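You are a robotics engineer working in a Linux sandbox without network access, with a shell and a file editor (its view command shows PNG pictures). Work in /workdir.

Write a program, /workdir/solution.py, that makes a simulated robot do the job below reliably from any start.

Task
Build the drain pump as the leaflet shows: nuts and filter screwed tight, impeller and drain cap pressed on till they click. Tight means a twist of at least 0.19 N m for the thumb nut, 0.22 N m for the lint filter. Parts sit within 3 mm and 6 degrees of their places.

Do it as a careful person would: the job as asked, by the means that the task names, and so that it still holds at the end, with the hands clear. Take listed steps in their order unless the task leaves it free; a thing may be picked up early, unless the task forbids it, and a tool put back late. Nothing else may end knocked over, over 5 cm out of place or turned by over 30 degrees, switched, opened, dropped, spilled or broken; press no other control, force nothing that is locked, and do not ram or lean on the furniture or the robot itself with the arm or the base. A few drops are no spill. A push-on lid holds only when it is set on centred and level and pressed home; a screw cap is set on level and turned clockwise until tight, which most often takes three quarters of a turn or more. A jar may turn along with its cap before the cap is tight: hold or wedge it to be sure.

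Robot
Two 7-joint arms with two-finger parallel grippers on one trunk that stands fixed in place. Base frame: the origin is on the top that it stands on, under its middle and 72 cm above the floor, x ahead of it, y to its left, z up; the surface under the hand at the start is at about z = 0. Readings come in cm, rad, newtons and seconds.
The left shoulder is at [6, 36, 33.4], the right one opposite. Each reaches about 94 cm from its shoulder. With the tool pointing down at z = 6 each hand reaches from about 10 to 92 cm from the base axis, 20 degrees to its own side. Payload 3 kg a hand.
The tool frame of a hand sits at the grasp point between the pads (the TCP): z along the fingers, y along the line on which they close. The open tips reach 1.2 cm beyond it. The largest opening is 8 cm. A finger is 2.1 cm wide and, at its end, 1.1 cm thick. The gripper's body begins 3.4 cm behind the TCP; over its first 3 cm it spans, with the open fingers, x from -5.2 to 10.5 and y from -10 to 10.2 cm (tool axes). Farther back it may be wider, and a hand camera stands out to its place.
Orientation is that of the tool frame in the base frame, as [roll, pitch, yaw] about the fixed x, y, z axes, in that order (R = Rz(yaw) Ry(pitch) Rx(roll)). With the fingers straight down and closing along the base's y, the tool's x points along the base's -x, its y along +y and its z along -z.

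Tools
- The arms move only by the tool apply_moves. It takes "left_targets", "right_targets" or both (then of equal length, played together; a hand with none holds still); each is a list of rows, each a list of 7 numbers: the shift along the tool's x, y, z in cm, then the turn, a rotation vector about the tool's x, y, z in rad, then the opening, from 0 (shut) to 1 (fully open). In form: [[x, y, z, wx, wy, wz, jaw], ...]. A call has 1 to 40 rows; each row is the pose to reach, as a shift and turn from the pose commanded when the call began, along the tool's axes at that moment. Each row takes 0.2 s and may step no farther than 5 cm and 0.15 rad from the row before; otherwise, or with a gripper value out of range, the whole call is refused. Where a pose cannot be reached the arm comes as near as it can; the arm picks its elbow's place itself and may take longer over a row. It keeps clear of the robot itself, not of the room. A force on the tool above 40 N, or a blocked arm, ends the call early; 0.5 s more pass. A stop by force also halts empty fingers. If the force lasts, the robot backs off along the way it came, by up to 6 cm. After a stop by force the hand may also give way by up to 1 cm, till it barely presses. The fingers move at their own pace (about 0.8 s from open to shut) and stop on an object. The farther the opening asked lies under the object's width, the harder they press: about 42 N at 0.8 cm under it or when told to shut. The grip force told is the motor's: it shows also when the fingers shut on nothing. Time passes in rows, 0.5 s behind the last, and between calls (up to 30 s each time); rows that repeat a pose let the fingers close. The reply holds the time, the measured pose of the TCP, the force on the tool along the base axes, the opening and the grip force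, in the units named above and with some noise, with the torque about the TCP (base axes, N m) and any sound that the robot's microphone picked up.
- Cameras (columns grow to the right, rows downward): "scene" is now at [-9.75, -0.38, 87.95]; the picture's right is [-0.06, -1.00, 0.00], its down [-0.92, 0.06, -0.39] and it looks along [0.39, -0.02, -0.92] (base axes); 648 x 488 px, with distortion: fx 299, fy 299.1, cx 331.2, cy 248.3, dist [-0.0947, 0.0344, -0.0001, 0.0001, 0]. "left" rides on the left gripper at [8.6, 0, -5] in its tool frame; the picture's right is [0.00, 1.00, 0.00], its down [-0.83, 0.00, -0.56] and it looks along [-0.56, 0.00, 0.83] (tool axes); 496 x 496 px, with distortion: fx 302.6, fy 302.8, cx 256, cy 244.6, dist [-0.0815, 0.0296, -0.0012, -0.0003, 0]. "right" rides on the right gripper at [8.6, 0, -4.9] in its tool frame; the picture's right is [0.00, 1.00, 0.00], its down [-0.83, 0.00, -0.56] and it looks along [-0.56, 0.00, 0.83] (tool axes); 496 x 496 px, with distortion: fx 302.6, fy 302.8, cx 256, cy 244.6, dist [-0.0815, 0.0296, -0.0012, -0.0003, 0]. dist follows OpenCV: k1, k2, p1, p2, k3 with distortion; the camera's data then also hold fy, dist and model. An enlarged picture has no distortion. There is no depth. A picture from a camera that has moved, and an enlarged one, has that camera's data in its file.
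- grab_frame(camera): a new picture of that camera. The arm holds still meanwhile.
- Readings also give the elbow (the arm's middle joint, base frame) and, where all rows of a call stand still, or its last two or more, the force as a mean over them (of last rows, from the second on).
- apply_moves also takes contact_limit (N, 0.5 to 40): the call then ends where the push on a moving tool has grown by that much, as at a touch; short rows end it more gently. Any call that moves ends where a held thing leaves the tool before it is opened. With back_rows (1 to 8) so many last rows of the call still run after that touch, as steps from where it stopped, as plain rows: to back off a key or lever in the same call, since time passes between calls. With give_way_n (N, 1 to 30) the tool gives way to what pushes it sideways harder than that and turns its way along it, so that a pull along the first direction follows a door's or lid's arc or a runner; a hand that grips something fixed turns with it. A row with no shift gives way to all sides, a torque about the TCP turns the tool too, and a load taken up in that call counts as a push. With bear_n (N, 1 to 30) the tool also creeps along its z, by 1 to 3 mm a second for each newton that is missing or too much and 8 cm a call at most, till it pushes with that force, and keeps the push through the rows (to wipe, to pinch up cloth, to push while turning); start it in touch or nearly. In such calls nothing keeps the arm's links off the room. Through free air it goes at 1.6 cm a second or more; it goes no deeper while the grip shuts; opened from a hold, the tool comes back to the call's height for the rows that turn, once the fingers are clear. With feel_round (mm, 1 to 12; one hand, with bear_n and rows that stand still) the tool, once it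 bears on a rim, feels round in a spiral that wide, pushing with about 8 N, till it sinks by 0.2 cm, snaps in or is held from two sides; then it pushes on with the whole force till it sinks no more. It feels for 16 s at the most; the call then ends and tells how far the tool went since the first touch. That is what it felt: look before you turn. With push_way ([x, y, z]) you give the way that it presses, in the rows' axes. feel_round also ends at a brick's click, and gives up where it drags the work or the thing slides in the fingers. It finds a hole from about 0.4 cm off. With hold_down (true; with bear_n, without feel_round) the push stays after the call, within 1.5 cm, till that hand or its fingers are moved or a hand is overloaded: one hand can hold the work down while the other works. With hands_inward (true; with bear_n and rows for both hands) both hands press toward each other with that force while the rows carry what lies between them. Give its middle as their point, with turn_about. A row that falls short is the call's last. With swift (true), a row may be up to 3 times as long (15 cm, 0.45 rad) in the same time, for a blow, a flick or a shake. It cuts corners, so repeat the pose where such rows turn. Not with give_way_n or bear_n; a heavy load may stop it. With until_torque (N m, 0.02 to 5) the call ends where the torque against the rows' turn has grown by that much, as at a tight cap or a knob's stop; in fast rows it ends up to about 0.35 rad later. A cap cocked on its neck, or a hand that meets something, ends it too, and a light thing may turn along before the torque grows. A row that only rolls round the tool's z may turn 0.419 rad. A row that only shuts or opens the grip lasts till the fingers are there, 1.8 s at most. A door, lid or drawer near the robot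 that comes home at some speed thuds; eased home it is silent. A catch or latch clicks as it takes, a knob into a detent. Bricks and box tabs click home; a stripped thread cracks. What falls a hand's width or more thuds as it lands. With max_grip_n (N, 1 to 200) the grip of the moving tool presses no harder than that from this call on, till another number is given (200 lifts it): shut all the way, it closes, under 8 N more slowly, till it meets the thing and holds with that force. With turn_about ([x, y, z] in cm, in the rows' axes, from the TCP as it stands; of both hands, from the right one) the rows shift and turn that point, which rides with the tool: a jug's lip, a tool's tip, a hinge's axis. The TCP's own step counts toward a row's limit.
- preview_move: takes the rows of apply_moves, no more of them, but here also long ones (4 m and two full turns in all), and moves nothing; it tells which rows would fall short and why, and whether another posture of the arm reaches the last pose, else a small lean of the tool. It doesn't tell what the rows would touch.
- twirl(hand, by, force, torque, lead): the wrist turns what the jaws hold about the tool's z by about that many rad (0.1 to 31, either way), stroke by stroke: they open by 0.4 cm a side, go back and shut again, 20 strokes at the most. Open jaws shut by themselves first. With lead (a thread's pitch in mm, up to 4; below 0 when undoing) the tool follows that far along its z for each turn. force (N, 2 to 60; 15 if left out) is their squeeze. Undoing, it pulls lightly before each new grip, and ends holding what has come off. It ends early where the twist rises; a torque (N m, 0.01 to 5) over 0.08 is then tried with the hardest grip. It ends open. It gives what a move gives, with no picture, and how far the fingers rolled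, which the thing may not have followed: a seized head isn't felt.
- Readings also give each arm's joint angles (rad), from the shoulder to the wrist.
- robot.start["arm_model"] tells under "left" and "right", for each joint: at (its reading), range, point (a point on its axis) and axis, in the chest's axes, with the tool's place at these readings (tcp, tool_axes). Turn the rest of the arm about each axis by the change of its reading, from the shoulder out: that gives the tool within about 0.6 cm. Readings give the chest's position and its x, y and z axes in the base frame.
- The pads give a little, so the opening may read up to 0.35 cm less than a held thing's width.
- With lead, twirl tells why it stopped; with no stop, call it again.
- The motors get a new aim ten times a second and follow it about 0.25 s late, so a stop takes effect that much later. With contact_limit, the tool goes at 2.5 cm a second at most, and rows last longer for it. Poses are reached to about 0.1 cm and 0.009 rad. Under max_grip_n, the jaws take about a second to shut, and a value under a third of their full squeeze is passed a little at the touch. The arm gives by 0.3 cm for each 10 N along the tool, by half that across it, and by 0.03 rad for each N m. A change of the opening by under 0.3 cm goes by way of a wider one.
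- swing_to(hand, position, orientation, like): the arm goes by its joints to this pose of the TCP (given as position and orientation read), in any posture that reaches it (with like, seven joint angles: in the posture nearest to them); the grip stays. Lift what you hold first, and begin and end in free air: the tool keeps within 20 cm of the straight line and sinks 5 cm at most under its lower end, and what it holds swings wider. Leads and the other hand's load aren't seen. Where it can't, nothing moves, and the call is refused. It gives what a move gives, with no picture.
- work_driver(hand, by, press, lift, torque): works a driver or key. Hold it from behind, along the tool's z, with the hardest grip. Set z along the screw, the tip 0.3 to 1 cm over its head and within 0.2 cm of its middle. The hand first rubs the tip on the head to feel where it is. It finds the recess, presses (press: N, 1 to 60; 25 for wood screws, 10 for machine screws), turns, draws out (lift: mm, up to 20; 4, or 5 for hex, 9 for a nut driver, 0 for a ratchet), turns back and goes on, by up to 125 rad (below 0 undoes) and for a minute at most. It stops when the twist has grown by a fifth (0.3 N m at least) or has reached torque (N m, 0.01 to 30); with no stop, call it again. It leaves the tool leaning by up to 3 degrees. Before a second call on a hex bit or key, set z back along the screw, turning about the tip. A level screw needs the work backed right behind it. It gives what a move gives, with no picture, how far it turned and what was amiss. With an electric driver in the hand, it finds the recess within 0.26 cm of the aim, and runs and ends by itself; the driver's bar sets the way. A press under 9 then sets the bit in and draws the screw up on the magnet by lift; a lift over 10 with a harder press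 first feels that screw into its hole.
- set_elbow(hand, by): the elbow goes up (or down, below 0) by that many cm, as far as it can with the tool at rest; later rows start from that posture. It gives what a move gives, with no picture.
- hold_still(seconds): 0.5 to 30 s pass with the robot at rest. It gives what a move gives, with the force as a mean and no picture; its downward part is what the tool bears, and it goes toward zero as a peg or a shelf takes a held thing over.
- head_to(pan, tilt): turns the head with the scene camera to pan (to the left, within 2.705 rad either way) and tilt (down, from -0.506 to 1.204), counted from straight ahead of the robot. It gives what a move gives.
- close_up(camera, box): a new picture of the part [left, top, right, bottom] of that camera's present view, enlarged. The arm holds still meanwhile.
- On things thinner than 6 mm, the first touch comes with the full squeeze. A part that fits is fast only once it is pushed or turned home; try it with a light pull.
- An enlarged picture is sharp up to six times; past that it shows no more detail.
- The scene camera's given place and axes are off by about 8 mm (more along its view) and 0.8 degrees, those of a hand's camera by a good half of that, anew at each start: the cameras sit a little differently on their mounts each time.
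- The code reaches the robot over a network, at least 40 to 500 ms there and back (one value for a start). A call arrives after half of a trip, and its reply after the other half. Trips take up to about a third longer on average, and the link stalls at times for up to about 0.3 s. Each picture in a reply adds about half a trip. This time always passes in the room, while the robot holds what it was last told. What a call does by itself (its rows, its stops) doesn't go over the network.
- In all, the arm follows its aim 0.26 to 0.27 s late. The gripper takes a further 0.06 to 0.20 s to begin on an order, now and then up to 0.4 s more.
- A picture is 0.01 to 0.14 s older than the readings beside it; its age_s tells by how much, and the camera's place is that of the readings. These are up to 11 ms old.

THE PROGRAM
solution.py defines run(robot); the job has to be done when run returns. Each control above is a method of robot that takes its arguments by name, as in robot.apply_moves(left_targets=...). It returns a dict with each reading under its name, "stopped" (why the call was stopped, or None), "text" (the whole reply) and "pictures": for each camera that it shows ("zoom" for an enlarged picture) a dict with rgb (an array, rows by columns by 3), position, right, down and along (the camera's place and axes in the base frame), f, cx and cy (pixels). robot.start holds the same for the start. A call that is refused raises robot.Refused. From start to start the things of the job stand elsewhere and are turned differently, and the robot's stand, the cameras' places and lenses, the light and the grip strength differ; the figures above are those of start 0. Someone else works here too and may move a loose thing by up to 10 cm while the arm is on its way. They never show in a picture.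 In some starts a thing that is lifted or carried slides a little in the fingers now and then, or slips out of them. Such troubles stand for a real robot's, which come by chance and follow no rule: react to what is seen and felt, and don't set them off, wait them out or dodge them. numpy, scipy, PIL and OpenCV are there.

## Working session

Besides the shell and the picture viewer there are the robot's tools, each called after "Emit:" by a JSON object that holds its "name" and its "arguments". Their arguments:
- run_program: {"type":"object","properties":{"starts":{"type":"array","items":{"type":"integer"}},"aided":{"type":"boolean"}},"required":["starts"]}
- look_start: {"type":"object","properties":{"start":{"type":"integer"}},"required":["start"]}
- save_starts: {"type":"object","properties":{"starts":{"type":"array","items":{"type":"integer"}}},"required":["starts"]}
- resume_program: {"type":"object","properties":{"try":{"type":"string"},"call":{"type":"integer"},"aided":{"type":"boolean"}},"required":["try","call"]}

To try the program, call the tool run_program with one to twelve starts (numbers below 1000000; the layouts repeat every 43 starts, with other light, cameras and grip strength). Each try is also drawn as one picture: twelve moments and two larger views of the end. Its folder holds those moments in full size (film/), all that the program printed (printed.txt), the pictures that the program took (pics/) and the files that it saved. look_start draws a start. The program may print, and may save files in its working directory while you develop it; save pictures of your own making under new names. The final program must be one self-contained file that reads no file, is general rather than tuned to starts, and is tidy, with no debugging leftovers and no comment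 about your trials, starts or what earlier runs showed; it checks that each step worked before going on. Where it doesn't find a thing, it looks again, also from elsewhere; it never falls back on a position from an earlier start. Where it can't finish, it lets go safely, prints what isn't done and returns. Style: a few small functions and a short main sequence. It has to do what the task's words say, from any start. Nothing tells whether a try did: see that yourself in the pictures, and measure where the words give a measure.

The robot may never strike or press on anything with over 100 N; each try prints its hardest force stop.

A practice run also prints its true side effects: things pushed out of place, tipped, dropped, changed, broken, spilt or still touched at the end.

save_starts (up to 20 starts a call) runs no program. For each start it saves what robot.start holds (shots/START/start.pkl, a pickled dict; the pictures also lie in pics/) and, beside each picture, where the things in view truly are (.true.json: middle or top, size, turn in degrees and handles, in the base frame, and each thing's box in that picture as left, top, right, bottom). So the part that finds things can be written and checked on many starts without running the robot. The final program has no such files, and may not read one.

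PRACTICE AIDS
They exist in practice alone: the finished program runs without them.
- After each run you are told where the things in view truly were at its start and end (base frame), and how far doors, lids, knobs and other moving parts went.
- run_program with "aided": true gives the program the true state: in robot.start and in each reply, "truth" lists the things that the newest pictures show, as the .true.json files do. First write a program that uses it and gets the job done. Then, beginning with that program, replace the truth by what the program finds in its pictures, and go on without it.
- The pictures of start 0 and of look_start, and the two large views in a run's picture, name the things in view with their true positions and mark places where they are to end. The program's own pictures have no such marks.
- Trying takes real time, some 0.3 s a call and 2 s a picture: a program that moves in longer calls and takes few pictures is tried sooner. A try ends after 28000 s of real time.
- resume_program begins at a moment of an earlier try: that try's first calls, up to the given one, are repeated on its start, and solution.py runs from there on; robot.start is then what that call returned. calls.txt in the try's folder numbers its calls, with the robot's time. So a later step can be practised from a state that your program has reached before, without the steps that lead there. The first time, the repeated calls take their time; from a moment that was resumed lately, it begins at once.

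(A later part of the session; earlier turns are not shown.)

```bash
cd /workdir && ls -la . src exp runs | head -100
```

```text
.:
total 64
drwxr-xr-x  8 agent agent  4096 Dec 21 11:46 .
drwxr-xr-x 22 root  root   4096 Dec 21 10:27 ..
drwxr-xr-x  2 agent agent  4096 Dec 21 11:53 exp
drwxr-xr-x  2 agent agent  4096 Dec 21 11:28 pics
drwxr-xr-x 18 agent agent  4096 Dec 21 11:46 runs
drwxr-xr-x 22 agent agent  4096 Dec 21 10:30 shots
-rw-r--r--  1 agent agent 21025 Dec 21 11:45 solution.py
drwxr-xr-x  2 agent agent  4096 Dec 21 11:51 src
drwxr-xr-x  3 agent agent  4096 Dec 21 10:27 start0

exp:
total 136
drwxr-xr-x 2 agent agent 4096 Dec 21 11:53 .
drwxr-xr-x 8 agent agent 4096 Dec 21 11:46 ..
-rw-r--r-- 1 agent agent  898 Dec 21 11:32 cal_008.pkl
-rw-r--r-- 1 agent agent  898 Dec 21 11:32 cal_013.pkl
-rw-r--r-- 1 agent agent  898 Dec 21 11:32 cal_016.pkl
-rw-r--r-- 1 agent agent  828 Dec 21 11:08 depth.py
-rw-r--r-- 1 agent agent 1074 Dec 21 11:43 dev.py
-rw-r--r-- 1 agent agent 2547 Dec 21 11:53 ds.py
-rw-r--r-- 1 agent agent 1380 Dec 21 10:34 e1.py
-rw-r--r-- 1 agent agent 2296 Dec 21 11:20 e10.py
-rw-r--r-- 1 agent agent  942 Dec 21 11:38 e11.py
-rw-r--r-- 1 agent agent 4402 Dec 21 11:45 e12.py
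-rw-r--r-- 1 agent agent 1366 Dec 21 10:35 e2.py
-rw-r--r-- 1 agent agent  878 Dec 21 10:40 e3.py
-rw-r--r-- 1 agent agent 2090 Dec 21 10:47 e4.py
-rw-r--r-- 1 agent agent  994 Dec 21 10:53 e5.py
-rw-r--r-- 1 agent agent  729 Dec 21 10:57 e6.py
-rw-r--r-- 1 agent agent 1153 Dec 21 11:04 e7.py
-rw-r--r-- 1 agent agent 2343 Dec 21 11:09 e8.py
-rw-r--r-- 1 agent agent  974 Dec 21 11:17 e9.py
-rw-r--r-- 1 agent agent 1690 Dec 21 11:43 fake.py
-rw-r--r-- 1 agent agent 3489 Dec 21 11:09 lib0.py
-rw-r--r-- 1 agent agent  642 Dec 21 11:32 m_calib.py
-rw-r--r-- 1 agent agent 2666 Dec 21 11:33 m_hous.py
-rw-r--r-- 1 agent agent  497 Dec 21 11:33 m_hous2.py
-rw-r--r-- 1 agent agent 1256 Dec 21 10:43 m_motor.py
-rw-r--r-- 1 agent agent  648 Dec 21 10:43 m_motor2.py
-rw-r--r-- 1 agent agent 1344 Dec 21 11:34 m_side.py
-rw-r--r-- 1 agent agent 6177 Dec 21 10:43 meas.py
-rw-r--r-- 1 agent agent  489 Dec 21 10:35 mont.py
-rw-r--r-- 1 agent agent 2190 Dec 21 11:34 p_hous.pkl
-rw-r--r-- 1 agent agent  996 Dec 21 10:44 p_motor.pkl

runs:
total 72
drwxr-xr-x 18 agent agent 4096 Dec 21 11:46 .
drwxr-xr-x  8 agent agent 4096 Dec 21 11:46 ..
drwxr-xr-x  3 agent agent 4096 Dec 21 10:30 002_start1
drwxr-xr-x  4 agent agent 4096 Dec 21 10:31 003_start0
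drwxr-xr-x  4 agent agent 4096 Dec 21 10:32 004_start0
drwxr-xr-x  4 agent agent 4096 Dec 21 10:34 005_start0
drwxr-xr-x  4 agent agent 4096 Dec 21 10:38 006_start0
drwxr-xr-x  4 agent agent 4096 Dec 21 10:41 007_start0
drwxr-xr-x  4 agent agent 4096 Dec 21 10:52 008_start15
drwxr-xr-x  4 agent agent 4096 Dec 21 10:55 009_start15
drwxr-xr-x  4 agent agent 4096 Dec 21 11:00 010_start15
drwxr-xr-x  4 agent agent 4096 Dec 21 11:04 011_start15
drwxr-xr-x  4 agent agent 4096 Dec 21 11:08 012_start15
drwxr-xr-x  4 agent agent 4096 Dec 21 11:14 013_start58
drwxr-xr-x  4 agent agent 4096 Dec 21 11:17 014_start58
drwxr-xr-x  4 agent agent 4096 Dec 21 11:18 015_start58
drwxr-xr-x  4 agent agent 4096 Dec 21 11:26 016_start101
drwxr-xr-x  4 agent agent 4096 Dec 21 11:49 019_start62

src:
total 44
drwxr-xr-x 2 agent agent 4096 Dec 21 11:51 .
drwxr-xr-x 8 agent agent 4096 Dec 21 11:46 ..
-rw-r--r-- 1 agent agent 1561 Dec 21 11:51 a_base.py
-rw-r--r-- 1 agent agent 7272 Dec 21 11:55 b_shapes.py
-rw-r--r-- 1 agent agent 4301 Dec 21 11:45 c_arm.py
-rw-r--r-- 1 agent agent 2462 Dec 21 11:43 d_room.py
-rw-r--r-- 1 agent agent 9831 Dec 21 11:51 e_sight.py
```

```bash
cd /workdir && cat src/a_base.py src/b_shapes.py
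```

```text
"""Builds the drain pump as its leaflet shows.  Lengths are in cm, poses are 4 x 4 matrices."""
from dataclasses import dataclass, field

import cv2
import numpy as np
from scipy import ndimage, optimize
from scipy.spatial.transform import Rotation


class Trouble(Exception):
    """A step did not work out."""


# ---------------------------------------------------------------- poses

def pose(position=(0, 0, 0), rotvec=(0, 0, 0)):
    matrix = np.eye(4)
    matrix[:3, :3] = Rotation.from_rotvec(np.array(rotvec, float)).as_matrix()
    matrix[:3, 3] = position
    return matrix


def shift(x=0., y=0., z=0.):
    return pose((x, y, z))


def spin(degrees):
    return pose(rotvec=(0, 0, np.radians(degrees)))


def tip(degrees):
    return pose(rotvec=(0, np.radians(degrees), 0))


def hand_down(yaw, pitch=0):
    """Fingers down, the camera's side toward yaw; a positive pitch raises the camera."""
    return spin(yaw) @ pose(rotvec=(np.pi, 0, 0)) @ tip(pitch)


def inv(matrix):
    return np.linalg.inv(matrix)


def carry(matrix, points):
    return points @ np.swapaxes(matrix[..., :3, :3], -1, -2) + matrix[..., None, :3, 3]


def rotvec(matrix):
    return Rotation.from_matrix(matrix[..., :3, :3]).as_rotvec()


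def norm(vectors):
    return np.linalg.norm(vectors, axis=-1)


def unit(vectors):
    return vectors / (norm(vectors)[..., None] + 1e-12)


def angle(a, b):
    return np.degrees(np.arccos(np.clip(unit(np.asarray(a)) @ unit(np.asarray(b)), -1, 1)))


def heading(vector):
    return np.degrees(np.arctan2(vector[1], vector[0]))


# ---------------------------------------------------------------- shapes

class Turned:
    """A body of revolution, given by its closed outline of (radius, height) corners."""
    GRAIN = .01

    def __init__(self, outline, place=np.eye(4), smooth=()):
        self.outline, self.place = np.array(outline, float), place
        self.corner = np.array([0, self.outline[:, 1].min()]) - 3 * self.GRAIN
        cells = np.round((self.outline - self.corner) / self.GRAIN).astype(np.int32)
        section = cv2.fillPoly(np.zeros(cells.max(0)[::-1] + 4, np.uint8), [cells], 1)
        section[:, :3] = section[:, 3:4]
        self.section = cv2.erode(section, np.ones((5, 5))) > 0
        self.rims = [self.circle(*corner) for index, corner in enumerate(self.outline)
                     if corner[0] > 0 and index not in smooth]
        self.sides = list(zip(self.outline, np.roll(self.outline, -1, 0)))
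        self.skin = carry(place, np.vstack([self.circle(*corner)[:, 0] for a, b in self.sides
                                            for corner in np.linspace(a, b, int(norm(b - a) / .3) + 2)]))

    @staticmethod
    def circle(radius, height):
        around = np.linspace(0, 2 * np.pi, int(12 + 16 * radius), endpoint=False)
        cos, sin, flat = np.cos(around), np.sin(around), 0 * around
        return np.stack([np.c_[radius * cos, radius * sin, flat + height], np.c_[-sin, cos, flat]], 1)

    def edges(self, eye):
        """Points and directions of the rims, and of the flanks as seen from the eye."""
        x, y, z = carry(inv(self.place), eye[None])[0]
        found = list(self.rims)
        for (r0, z0), (r1, z1) in self.sides:
            if z1 - z0 > .25 and r0 > 0:
                grazing = (r0 + (r1 - r0) * (z - z0) / (z1 - z0)) / (np.hypot(x, y) + 1e-6)
                for side in (1, -1) if abs(grazing) < 1 else ():
                    around = np.arctan2(y, x) + side * np.arccos(grazing)
                    ends = [(r * np.cos(around), r * np.sin(around), h) for r, h in ((r0, z0), (r1, z1))]
                    found.append(line(*np.array(ends)))
        return placed(self.place, np.vstack(found))

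    def holds(self, points):
        local = carry(inv(self.place), points)
        column = (np.hypot(local[..., 0], local[..., 1]) - self.corner[0]) / self.GRAIN
        row = (local[..., 2] - self.corner[1]) / self.GRAIN
        return lookup(self.section, row, column)


class Block:
    """A box between two corners."""

    def __init__(self, low, high, place=np.eye(4), step=.3):
        self.low, self.high, self.place = np.minimum(low, high), np.maximum(low, high), place
        corners = np.stack(np.meshgrid(*zip(self.low, self.high)), -1).reshape(-1, 3)
        self.lines = np.vstack([line(a, b) for a in corners for b in corners if (a < b).sum() == 1 > (a > b).sum()])
        ticks = [np.linspace(a, b, int((b - a) / step) + 2) for a, b in zip(self.low, self.high)]
        grid = np.stack(np.meshgrid(*ticks), -1).reshape(-1, 3)
        self.skin = carry(place, grid[((grid == self.low) | (grid == self.high)).any(1)])

    def edges(self, eye):
        return placed(self.place, self.lines)

    def holds(self, points):
        local = carry(inv(self.place), points)
        return ((local > self.low + .015) & (local < self.high - .015)).all(-1)


def line(start, end):
    count = int(min(norm(end - start) / .3, 24)) + 1
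    points = start + (end - start) * ((np.arange(count) + .5) / count)[:, None]
    return np.stack([points, np.tile(unit(end - start), (count, 1))], 1)


def placed(matrix, edges):
    return np.stack([carry(matrix, edges[:, 0]), edges[:, 1] @ matrix[:3, :3].T], 1)


def lookup(table, row, column):
    return table[np.clip(row + .5, 0, len(table) - 1).astype(int), np.clip(column + .5, 0, table.shape[1] - 1).astype(int)]


def skin(shape):
    return np.vstack([body.skin for body in shape])


def ball(centre, radius):
    heights = np.linspace(-1, 1, 400)
    around, girth = 2.4 * np.arange(400), np.sqrt(1 - heights ** 2)
    return centre + radius * np.c_[girth * np.cos(around), girth * np.sin(around), heights]


def pipe(azimuth, height, radius, length):
    return Turned([(radius - .22, 2.4), (radius, 2.4), (radius, length - .5), (radius + .1, length - .5),
                   (radius, length), (radius - .22, length)], shift(z=height) @ spin(azimuth) @ tip(90), (0, 1, 2))


def fingers(gap):
    return [Block((-.92, side * gap / 2, -.6), (.92, side * (gap / 2 + 1.45), 1.15)) for side in (1, -1)] + [
        Block((-1.05, side * (gap / 2 + .3), -3.4), (1.05, side * (gap / 2 + 2.65), -.6)) for side in (1, -1)]


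# Each shape has its z along its axis and its origin in the middle of its foot.
ROD, NIPPLE = 4.6, np.array([-3.31, -3.31, 3.35])
MOTOR = [Turned([(1.045, 3), (1.5, 3), (1.5, 5.4), (3.1, 5.4), (3.1, 6.2), (2.25, 6.2), (2.25, 6.95), (2.1, 7.1),
                 (1.85, 7.1), (1.85, 6.2), (1.16, 6.2), (1.045, 6.08)], smooth=(0, 1, 2, 3)),
         Block((-4.8, -8, 0), (7.2, 8, 1))] + [
    Turned([(0, 6.2), (.3, 6.2), (.3, 15.2), (.2, 15.32), (0, 15.32)], shift(y=y), (1,)) for y in (ROD, -ROD)]
COILS = [Block((2.8, -4.4, 1), (6.6, 4.4, 6)), Block((-2.4, -2.8, 1), (2.8, 2.8, 5.4)), Block((-.9, -5.4, 5.4), (.9, 5.4, 6.15))]
ROTOR = [Turned([(0, 0), (.81, 0), (.96, .15), (.96, 3.2), (.37, 3.2), (.37, 6.92), (.29, 7), (0, 7)])]
BEARING = [Turned([(.55, 0), (.88, 0), (1, .12), (1, .6), (1.39, .6), (1.39, 1.6), (.42, 1.6), (.42, .13)])]
SEAL = [Turned([(.52, 0), (1.01, 0), (1.08, .07), (1.08, .83), (1.01, .9), (.52, .9), (.42, .8), (.42, .1)])]
IMPELLER = [Turned([(.5, 0), (1.9, 0), (1.9, .2), (.85, .25), (.85, 1.6), (.6, 1.9), (0, 1.9), (0, 1.5), (.4, 1.5), (.4, .1)],
                   smooth=(3, 4, 8))] + [Block((.85, -.1, .2), (1.87, .1, 1.3), spin(a)) for a in (0, 90, 180, 270)]
RING = [Turned([(2.35, 0), (2.9, 0), (2.9, .4), (2.35, .4)])]
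HOUSING = [Turned([(2.3, 0), (2.9, 0), (2.9, 7.5), (2.25, 7.5), (2.25, 7.97), (2.1, 8.12), (2.02, 8.12), (1.9, 8), (1.9, 6.8),
                   (2.3, 6.8)], smooth=(6, 7, 8, 9)),
           pipe(132, 4.03, 1.45, 5.66), pipe(9.6, 2.38, 1.05, 5.25),
           Turned([(0, -1.4), (.48, -1.4), (.48, -.25), (.7, -.25), (.7, 0), (.48, 0), (.48, .9), (.38, 1), (0, 1)],
                  pose(NIPPLE), (1,))] + [
    body for side in (1, -1) for body in (Block((-1, side * 2.7, 6.7), (1, side * 5.6, 7.48)),
                                          Turned([(.38, 7.49), (.39, 7.5)], shift(y=side * ROD), (1,)))]
NUT = [Turned([(.34, 0), (.74, 0), (.74, 1.2), (1.21, 1.2), (1.21, 2.4), (.34, 2.4)])]
FILTER = [Turned([(0, 0), (1.85, 0), (1.85, 3.69), (2.9, 3.69), (2.9, 4.6), (2.75, 4.75), (0, 4.75)]),
          Block((-2.17, -.57, 4.75), (2.17, .57, 7.17))]
CAP = [Turned([(.53, 0), (.89, 0), (.89, 1.7), (.72, 2), (0, 2), (0, 1.5), (.5, 1.5)], smooth=(2, 6))]

# The right hand without its fingers, in the tool frame; the left one is its mirror image.
HAND = np.vstack([ball((0, 5.45, -7.95), 5.65), ball((0, -5.4, -8.25), 5.25)] + [Block(*corners, step=.9).skin for corners in (
    ((-3.15, -10.2, -10), (3.15, 10.2, -3.4)), ((-5.2, -1.6, -8.5), (-3, 1.6, -4.5)), ((3, -.7, -10), (8.5, .7, -7.4)))] + [
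    Block((-1.15, -1.15, -2.45), (1.15, 1.15, 0), shift(8.6, 0, -5) @ tip(-34), .9).skin])
```

```bash
cd /workdir && cat src/c_arm.py src/d_room.py
```

```text
# ---------------------------------------------------------------- arms

class Arm:
    """One arm: its readings, its kinematics and its moves."""

    def __init__(self, robot, side):
        self.robot, self.side = robot, side
        model = robot.start["arm_model"][side]
        chest = np.array(robot.start["chest position"])
        self.rest, self.limits = np.array(model["at"]), np.array(model["range"])
        self.pivots, self.axes = np.array(model["point"]) + chest, unit(np.array(model["axis"]))
        self.rest_tool = pose(model["tcp"] + chest, rotvec(np.array(model["tool_axes"]).T))
        self.outward = 1 if side == "left" else -1
        self.opening = 8.
        self.read(robot.start)

    def read(self, reply):
        self.tool = pose(reply[self.side + "_position"])
        self.tool[:3, :3] = Rotation.from_euler("xyz", reply[self.side + "_orientation"]).as_matrix()
        self.joints = np.array(reply[self.side + "_joint angles"])
        self.gap = reply[self.side + "_finger_gap"]
        return reply

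    def chain(self, joints):
        """Tool poses, pivots and axes for an array of postures."""
        frame, pivots, axes = np.tile(np.eye(4), (len(joints), 1, 1)), [], []
        for pivot, axis, turn in zip(self.pivots, self.axes, (joints - self.rest).T):
            pivots.append(carry(frame, pivot[None])[:, 0])
            axes.append(frame[:, :3, :3] @ axis)
            step = np.tile(np.eye(4), (len(joints), 1, 1))
            step[:, :3, :3] = Rotation.from_rotvec(turn[:, None] * axis).as_matrix()
            step[:, :3, 3] = pivot - step[:, :3, :3] @ pivot
            frame = frame @ step
        return frame @ self.rest_tool, np.stack(pivots, 1), np.stack(axes, 1)

    def solve(self, tools, swivel=0.):
        """Elbow-up postures for an array of tool poses, and which of them the arm can take."""
        joints = np.tile([0, .2, 0, 2, 0, 1.1, -.8], (len(tools), 1))
        joints[:, 2] = swivel
        away = tools[:, :3, 3] - 20 * tools[:, :3, 2] - self.pivots[0]
        joints[:, 0] = np.arctan2(away[:, 1], away[:, 0]) * self.axes[0, 2] - joints[:, 2]
        for _ in range(14):
            now, pivots, axes = self.chain(joints)
            error = np.c_[tools[:, :3, 3] - now[:, :3, 3], 30 * rotvec(tools @ inv(now))]
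            slope = np.concatenate([np.cross(axes, now[:, None, :3, 3] - pivots), 30 * axes], 2)
            slope[:, 2] = 0
            step = np.linalg.solve(slope @ slope.transpose(0, 2, 1) + 4 * np.eye(7), slope @ error[..., None])[..., 0]
            joints += np.clip(step, -np.r_[[.4] * 6, 4], np.r_[[.4] * 6, 4])
        low, high = self.limits.T
        joints[:, 6] = (joints[:, 6] - low[6]) % (2 * np.pi) + low[6]
        within = ((joints > low + .08) & (joints < high - .08)).all(1)
        unfolded = (norm(pivots[:, 5] - pivots[:, 0]) > 23.5) & (joints[:, 3] > .65) & (joints[:, 5] > .25)
        return joints, within & unfolded & (norm(error) < .3)

    def swing(self, tool, joints):
        """Goes by the joints, in pieces that are short enough to keep to the planned way."""
        postures = np.linspace(self.joints, joints, int(abs(joints - self.joints)[:4].max()) + 2)[1:]
        for goal, posture in zip([*self.chain(postures)[0][:-1], tool], postures):
            try:
                reply = self.read(self.robot.swing_to(
                    hand=self.side, position=goal[:3, 3].tolist(), like=posture.tolist(),
                    orientation=Rotation.from_matrix(goal[:3, :3]).as_euler("xyz").tolist()))
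            except self.robot.Refused:
                reply = self.go(goal)
            if reply["stopped"]:
                break
        return reply

    def go(self, tool, step=3., hold=0, opening=None, **options):
        """A straight move of the tool, from where it is measured to be."""
        self.opening = self.opening if opening is None else min(opening, 8)
        way = inv(self.tool) @ tool
        way = np.r_[way[:3, 3], rotvec(way)]
        count = int(max(norm(way[:3]) / step, norm(way[3:]) / .12)) + 1
        parts = np.minimum(np.arange(1, count + hold + 1) / count, 1)[:40]
        rows = [[*(way * part).tolist(), self.opening / 8] for part in parts]
        return self.read(self.robot.apply_moves(**{self.side + "_targets": rows}, **options))


# ---------------------------------------------------------------- keeping clear

class Room:
    """A height map of everything that an arm must not touch."""
    CELL, CORNER, SIZE = .25, np.array([-20, -100]), (440, 800)

    def __init__(self, clouds):
        self.heights = np.zeros(self.SIZE, np.float32)
        points = np.vstack(clouds)
        cells = np.clip((points[:, :2] - self.CORNER) / self.CELL + .5, 0, np.subtract(self.SIZE, 1)).astype(int)
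        np.maximum.at(self.heights, tuple(cells.T), points[:, 2])
        self.widened = {}

    def above(self, points, margin):
        """How far the points are over whatever stands within the margin of them."""
        if margin not in self.widened:
            size = 2 * round(margin / self.CELL) + 1
            kernel = cv2.getStructuringElement(cv2.MORPH_ELLIPSE if margin < 3 else cv2.MORPH_RECT, (size, size))
            self.widened[margin] = cv2.dilate(self.heights, kernel)
        cells = (points[..., :2] - self.CORNER) / self.CELL
        return points[..., 2] - lookup(self.widened[margin], cells[..., 0], cells[..., 1])

    def headroom(self, arm, joints, margin=1., held=np.zeros((0, 3))):
        """For each posture, how far the hand's body, what it holds and the links are over the map."""
        tools, pivots, _ = arm.chain(joints)
        hand = carry(tools, np.vstack([HAND * [1, -arm.outward, 1], held]))
        forearm = np.linspace(pivots[:, 3], pivots[:, 5], 7, axis=1)
        links = np.concatenate([forearm, carry(tools, np.array([[0, 0, -15], [0, 0, -21]]))], 1)
        return np.minimum(self.above(hand, margin).min(1), self.above(links, 5.5).min(1) - 6)


def column(x, y, radius, height):
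    grid = np.mgrid[-radius:radius:.25, -radius:radius:.25].reshape(2, -1).T
    grid = grid[norm(grid) <= radius]
    return np.c_[grid + (x, y), np.full(len(grid), height)]


def route(arm, room, tool, joints, load):
    """The lowest way to a pose: straight up, by the joints across, straight down.  None if there is none."""
    for height in np.arange(0, 46, 3):
        ends = np.array([shift(z=max(0, height - end[2, 3])) @ end for end in (arm.tool, tool)])
        postures, possible = arm.solve(ends, [arm.joints[2], joints[2]])
        if height <= arm.tool[2, 3]:
            postures[0], possible[0] = arm.joints, True
        if possible.all() and room.headroom(arm, np.linspace(*postures, 30), 2., load).min() > 2.5:
            return ends, postures[1]
```

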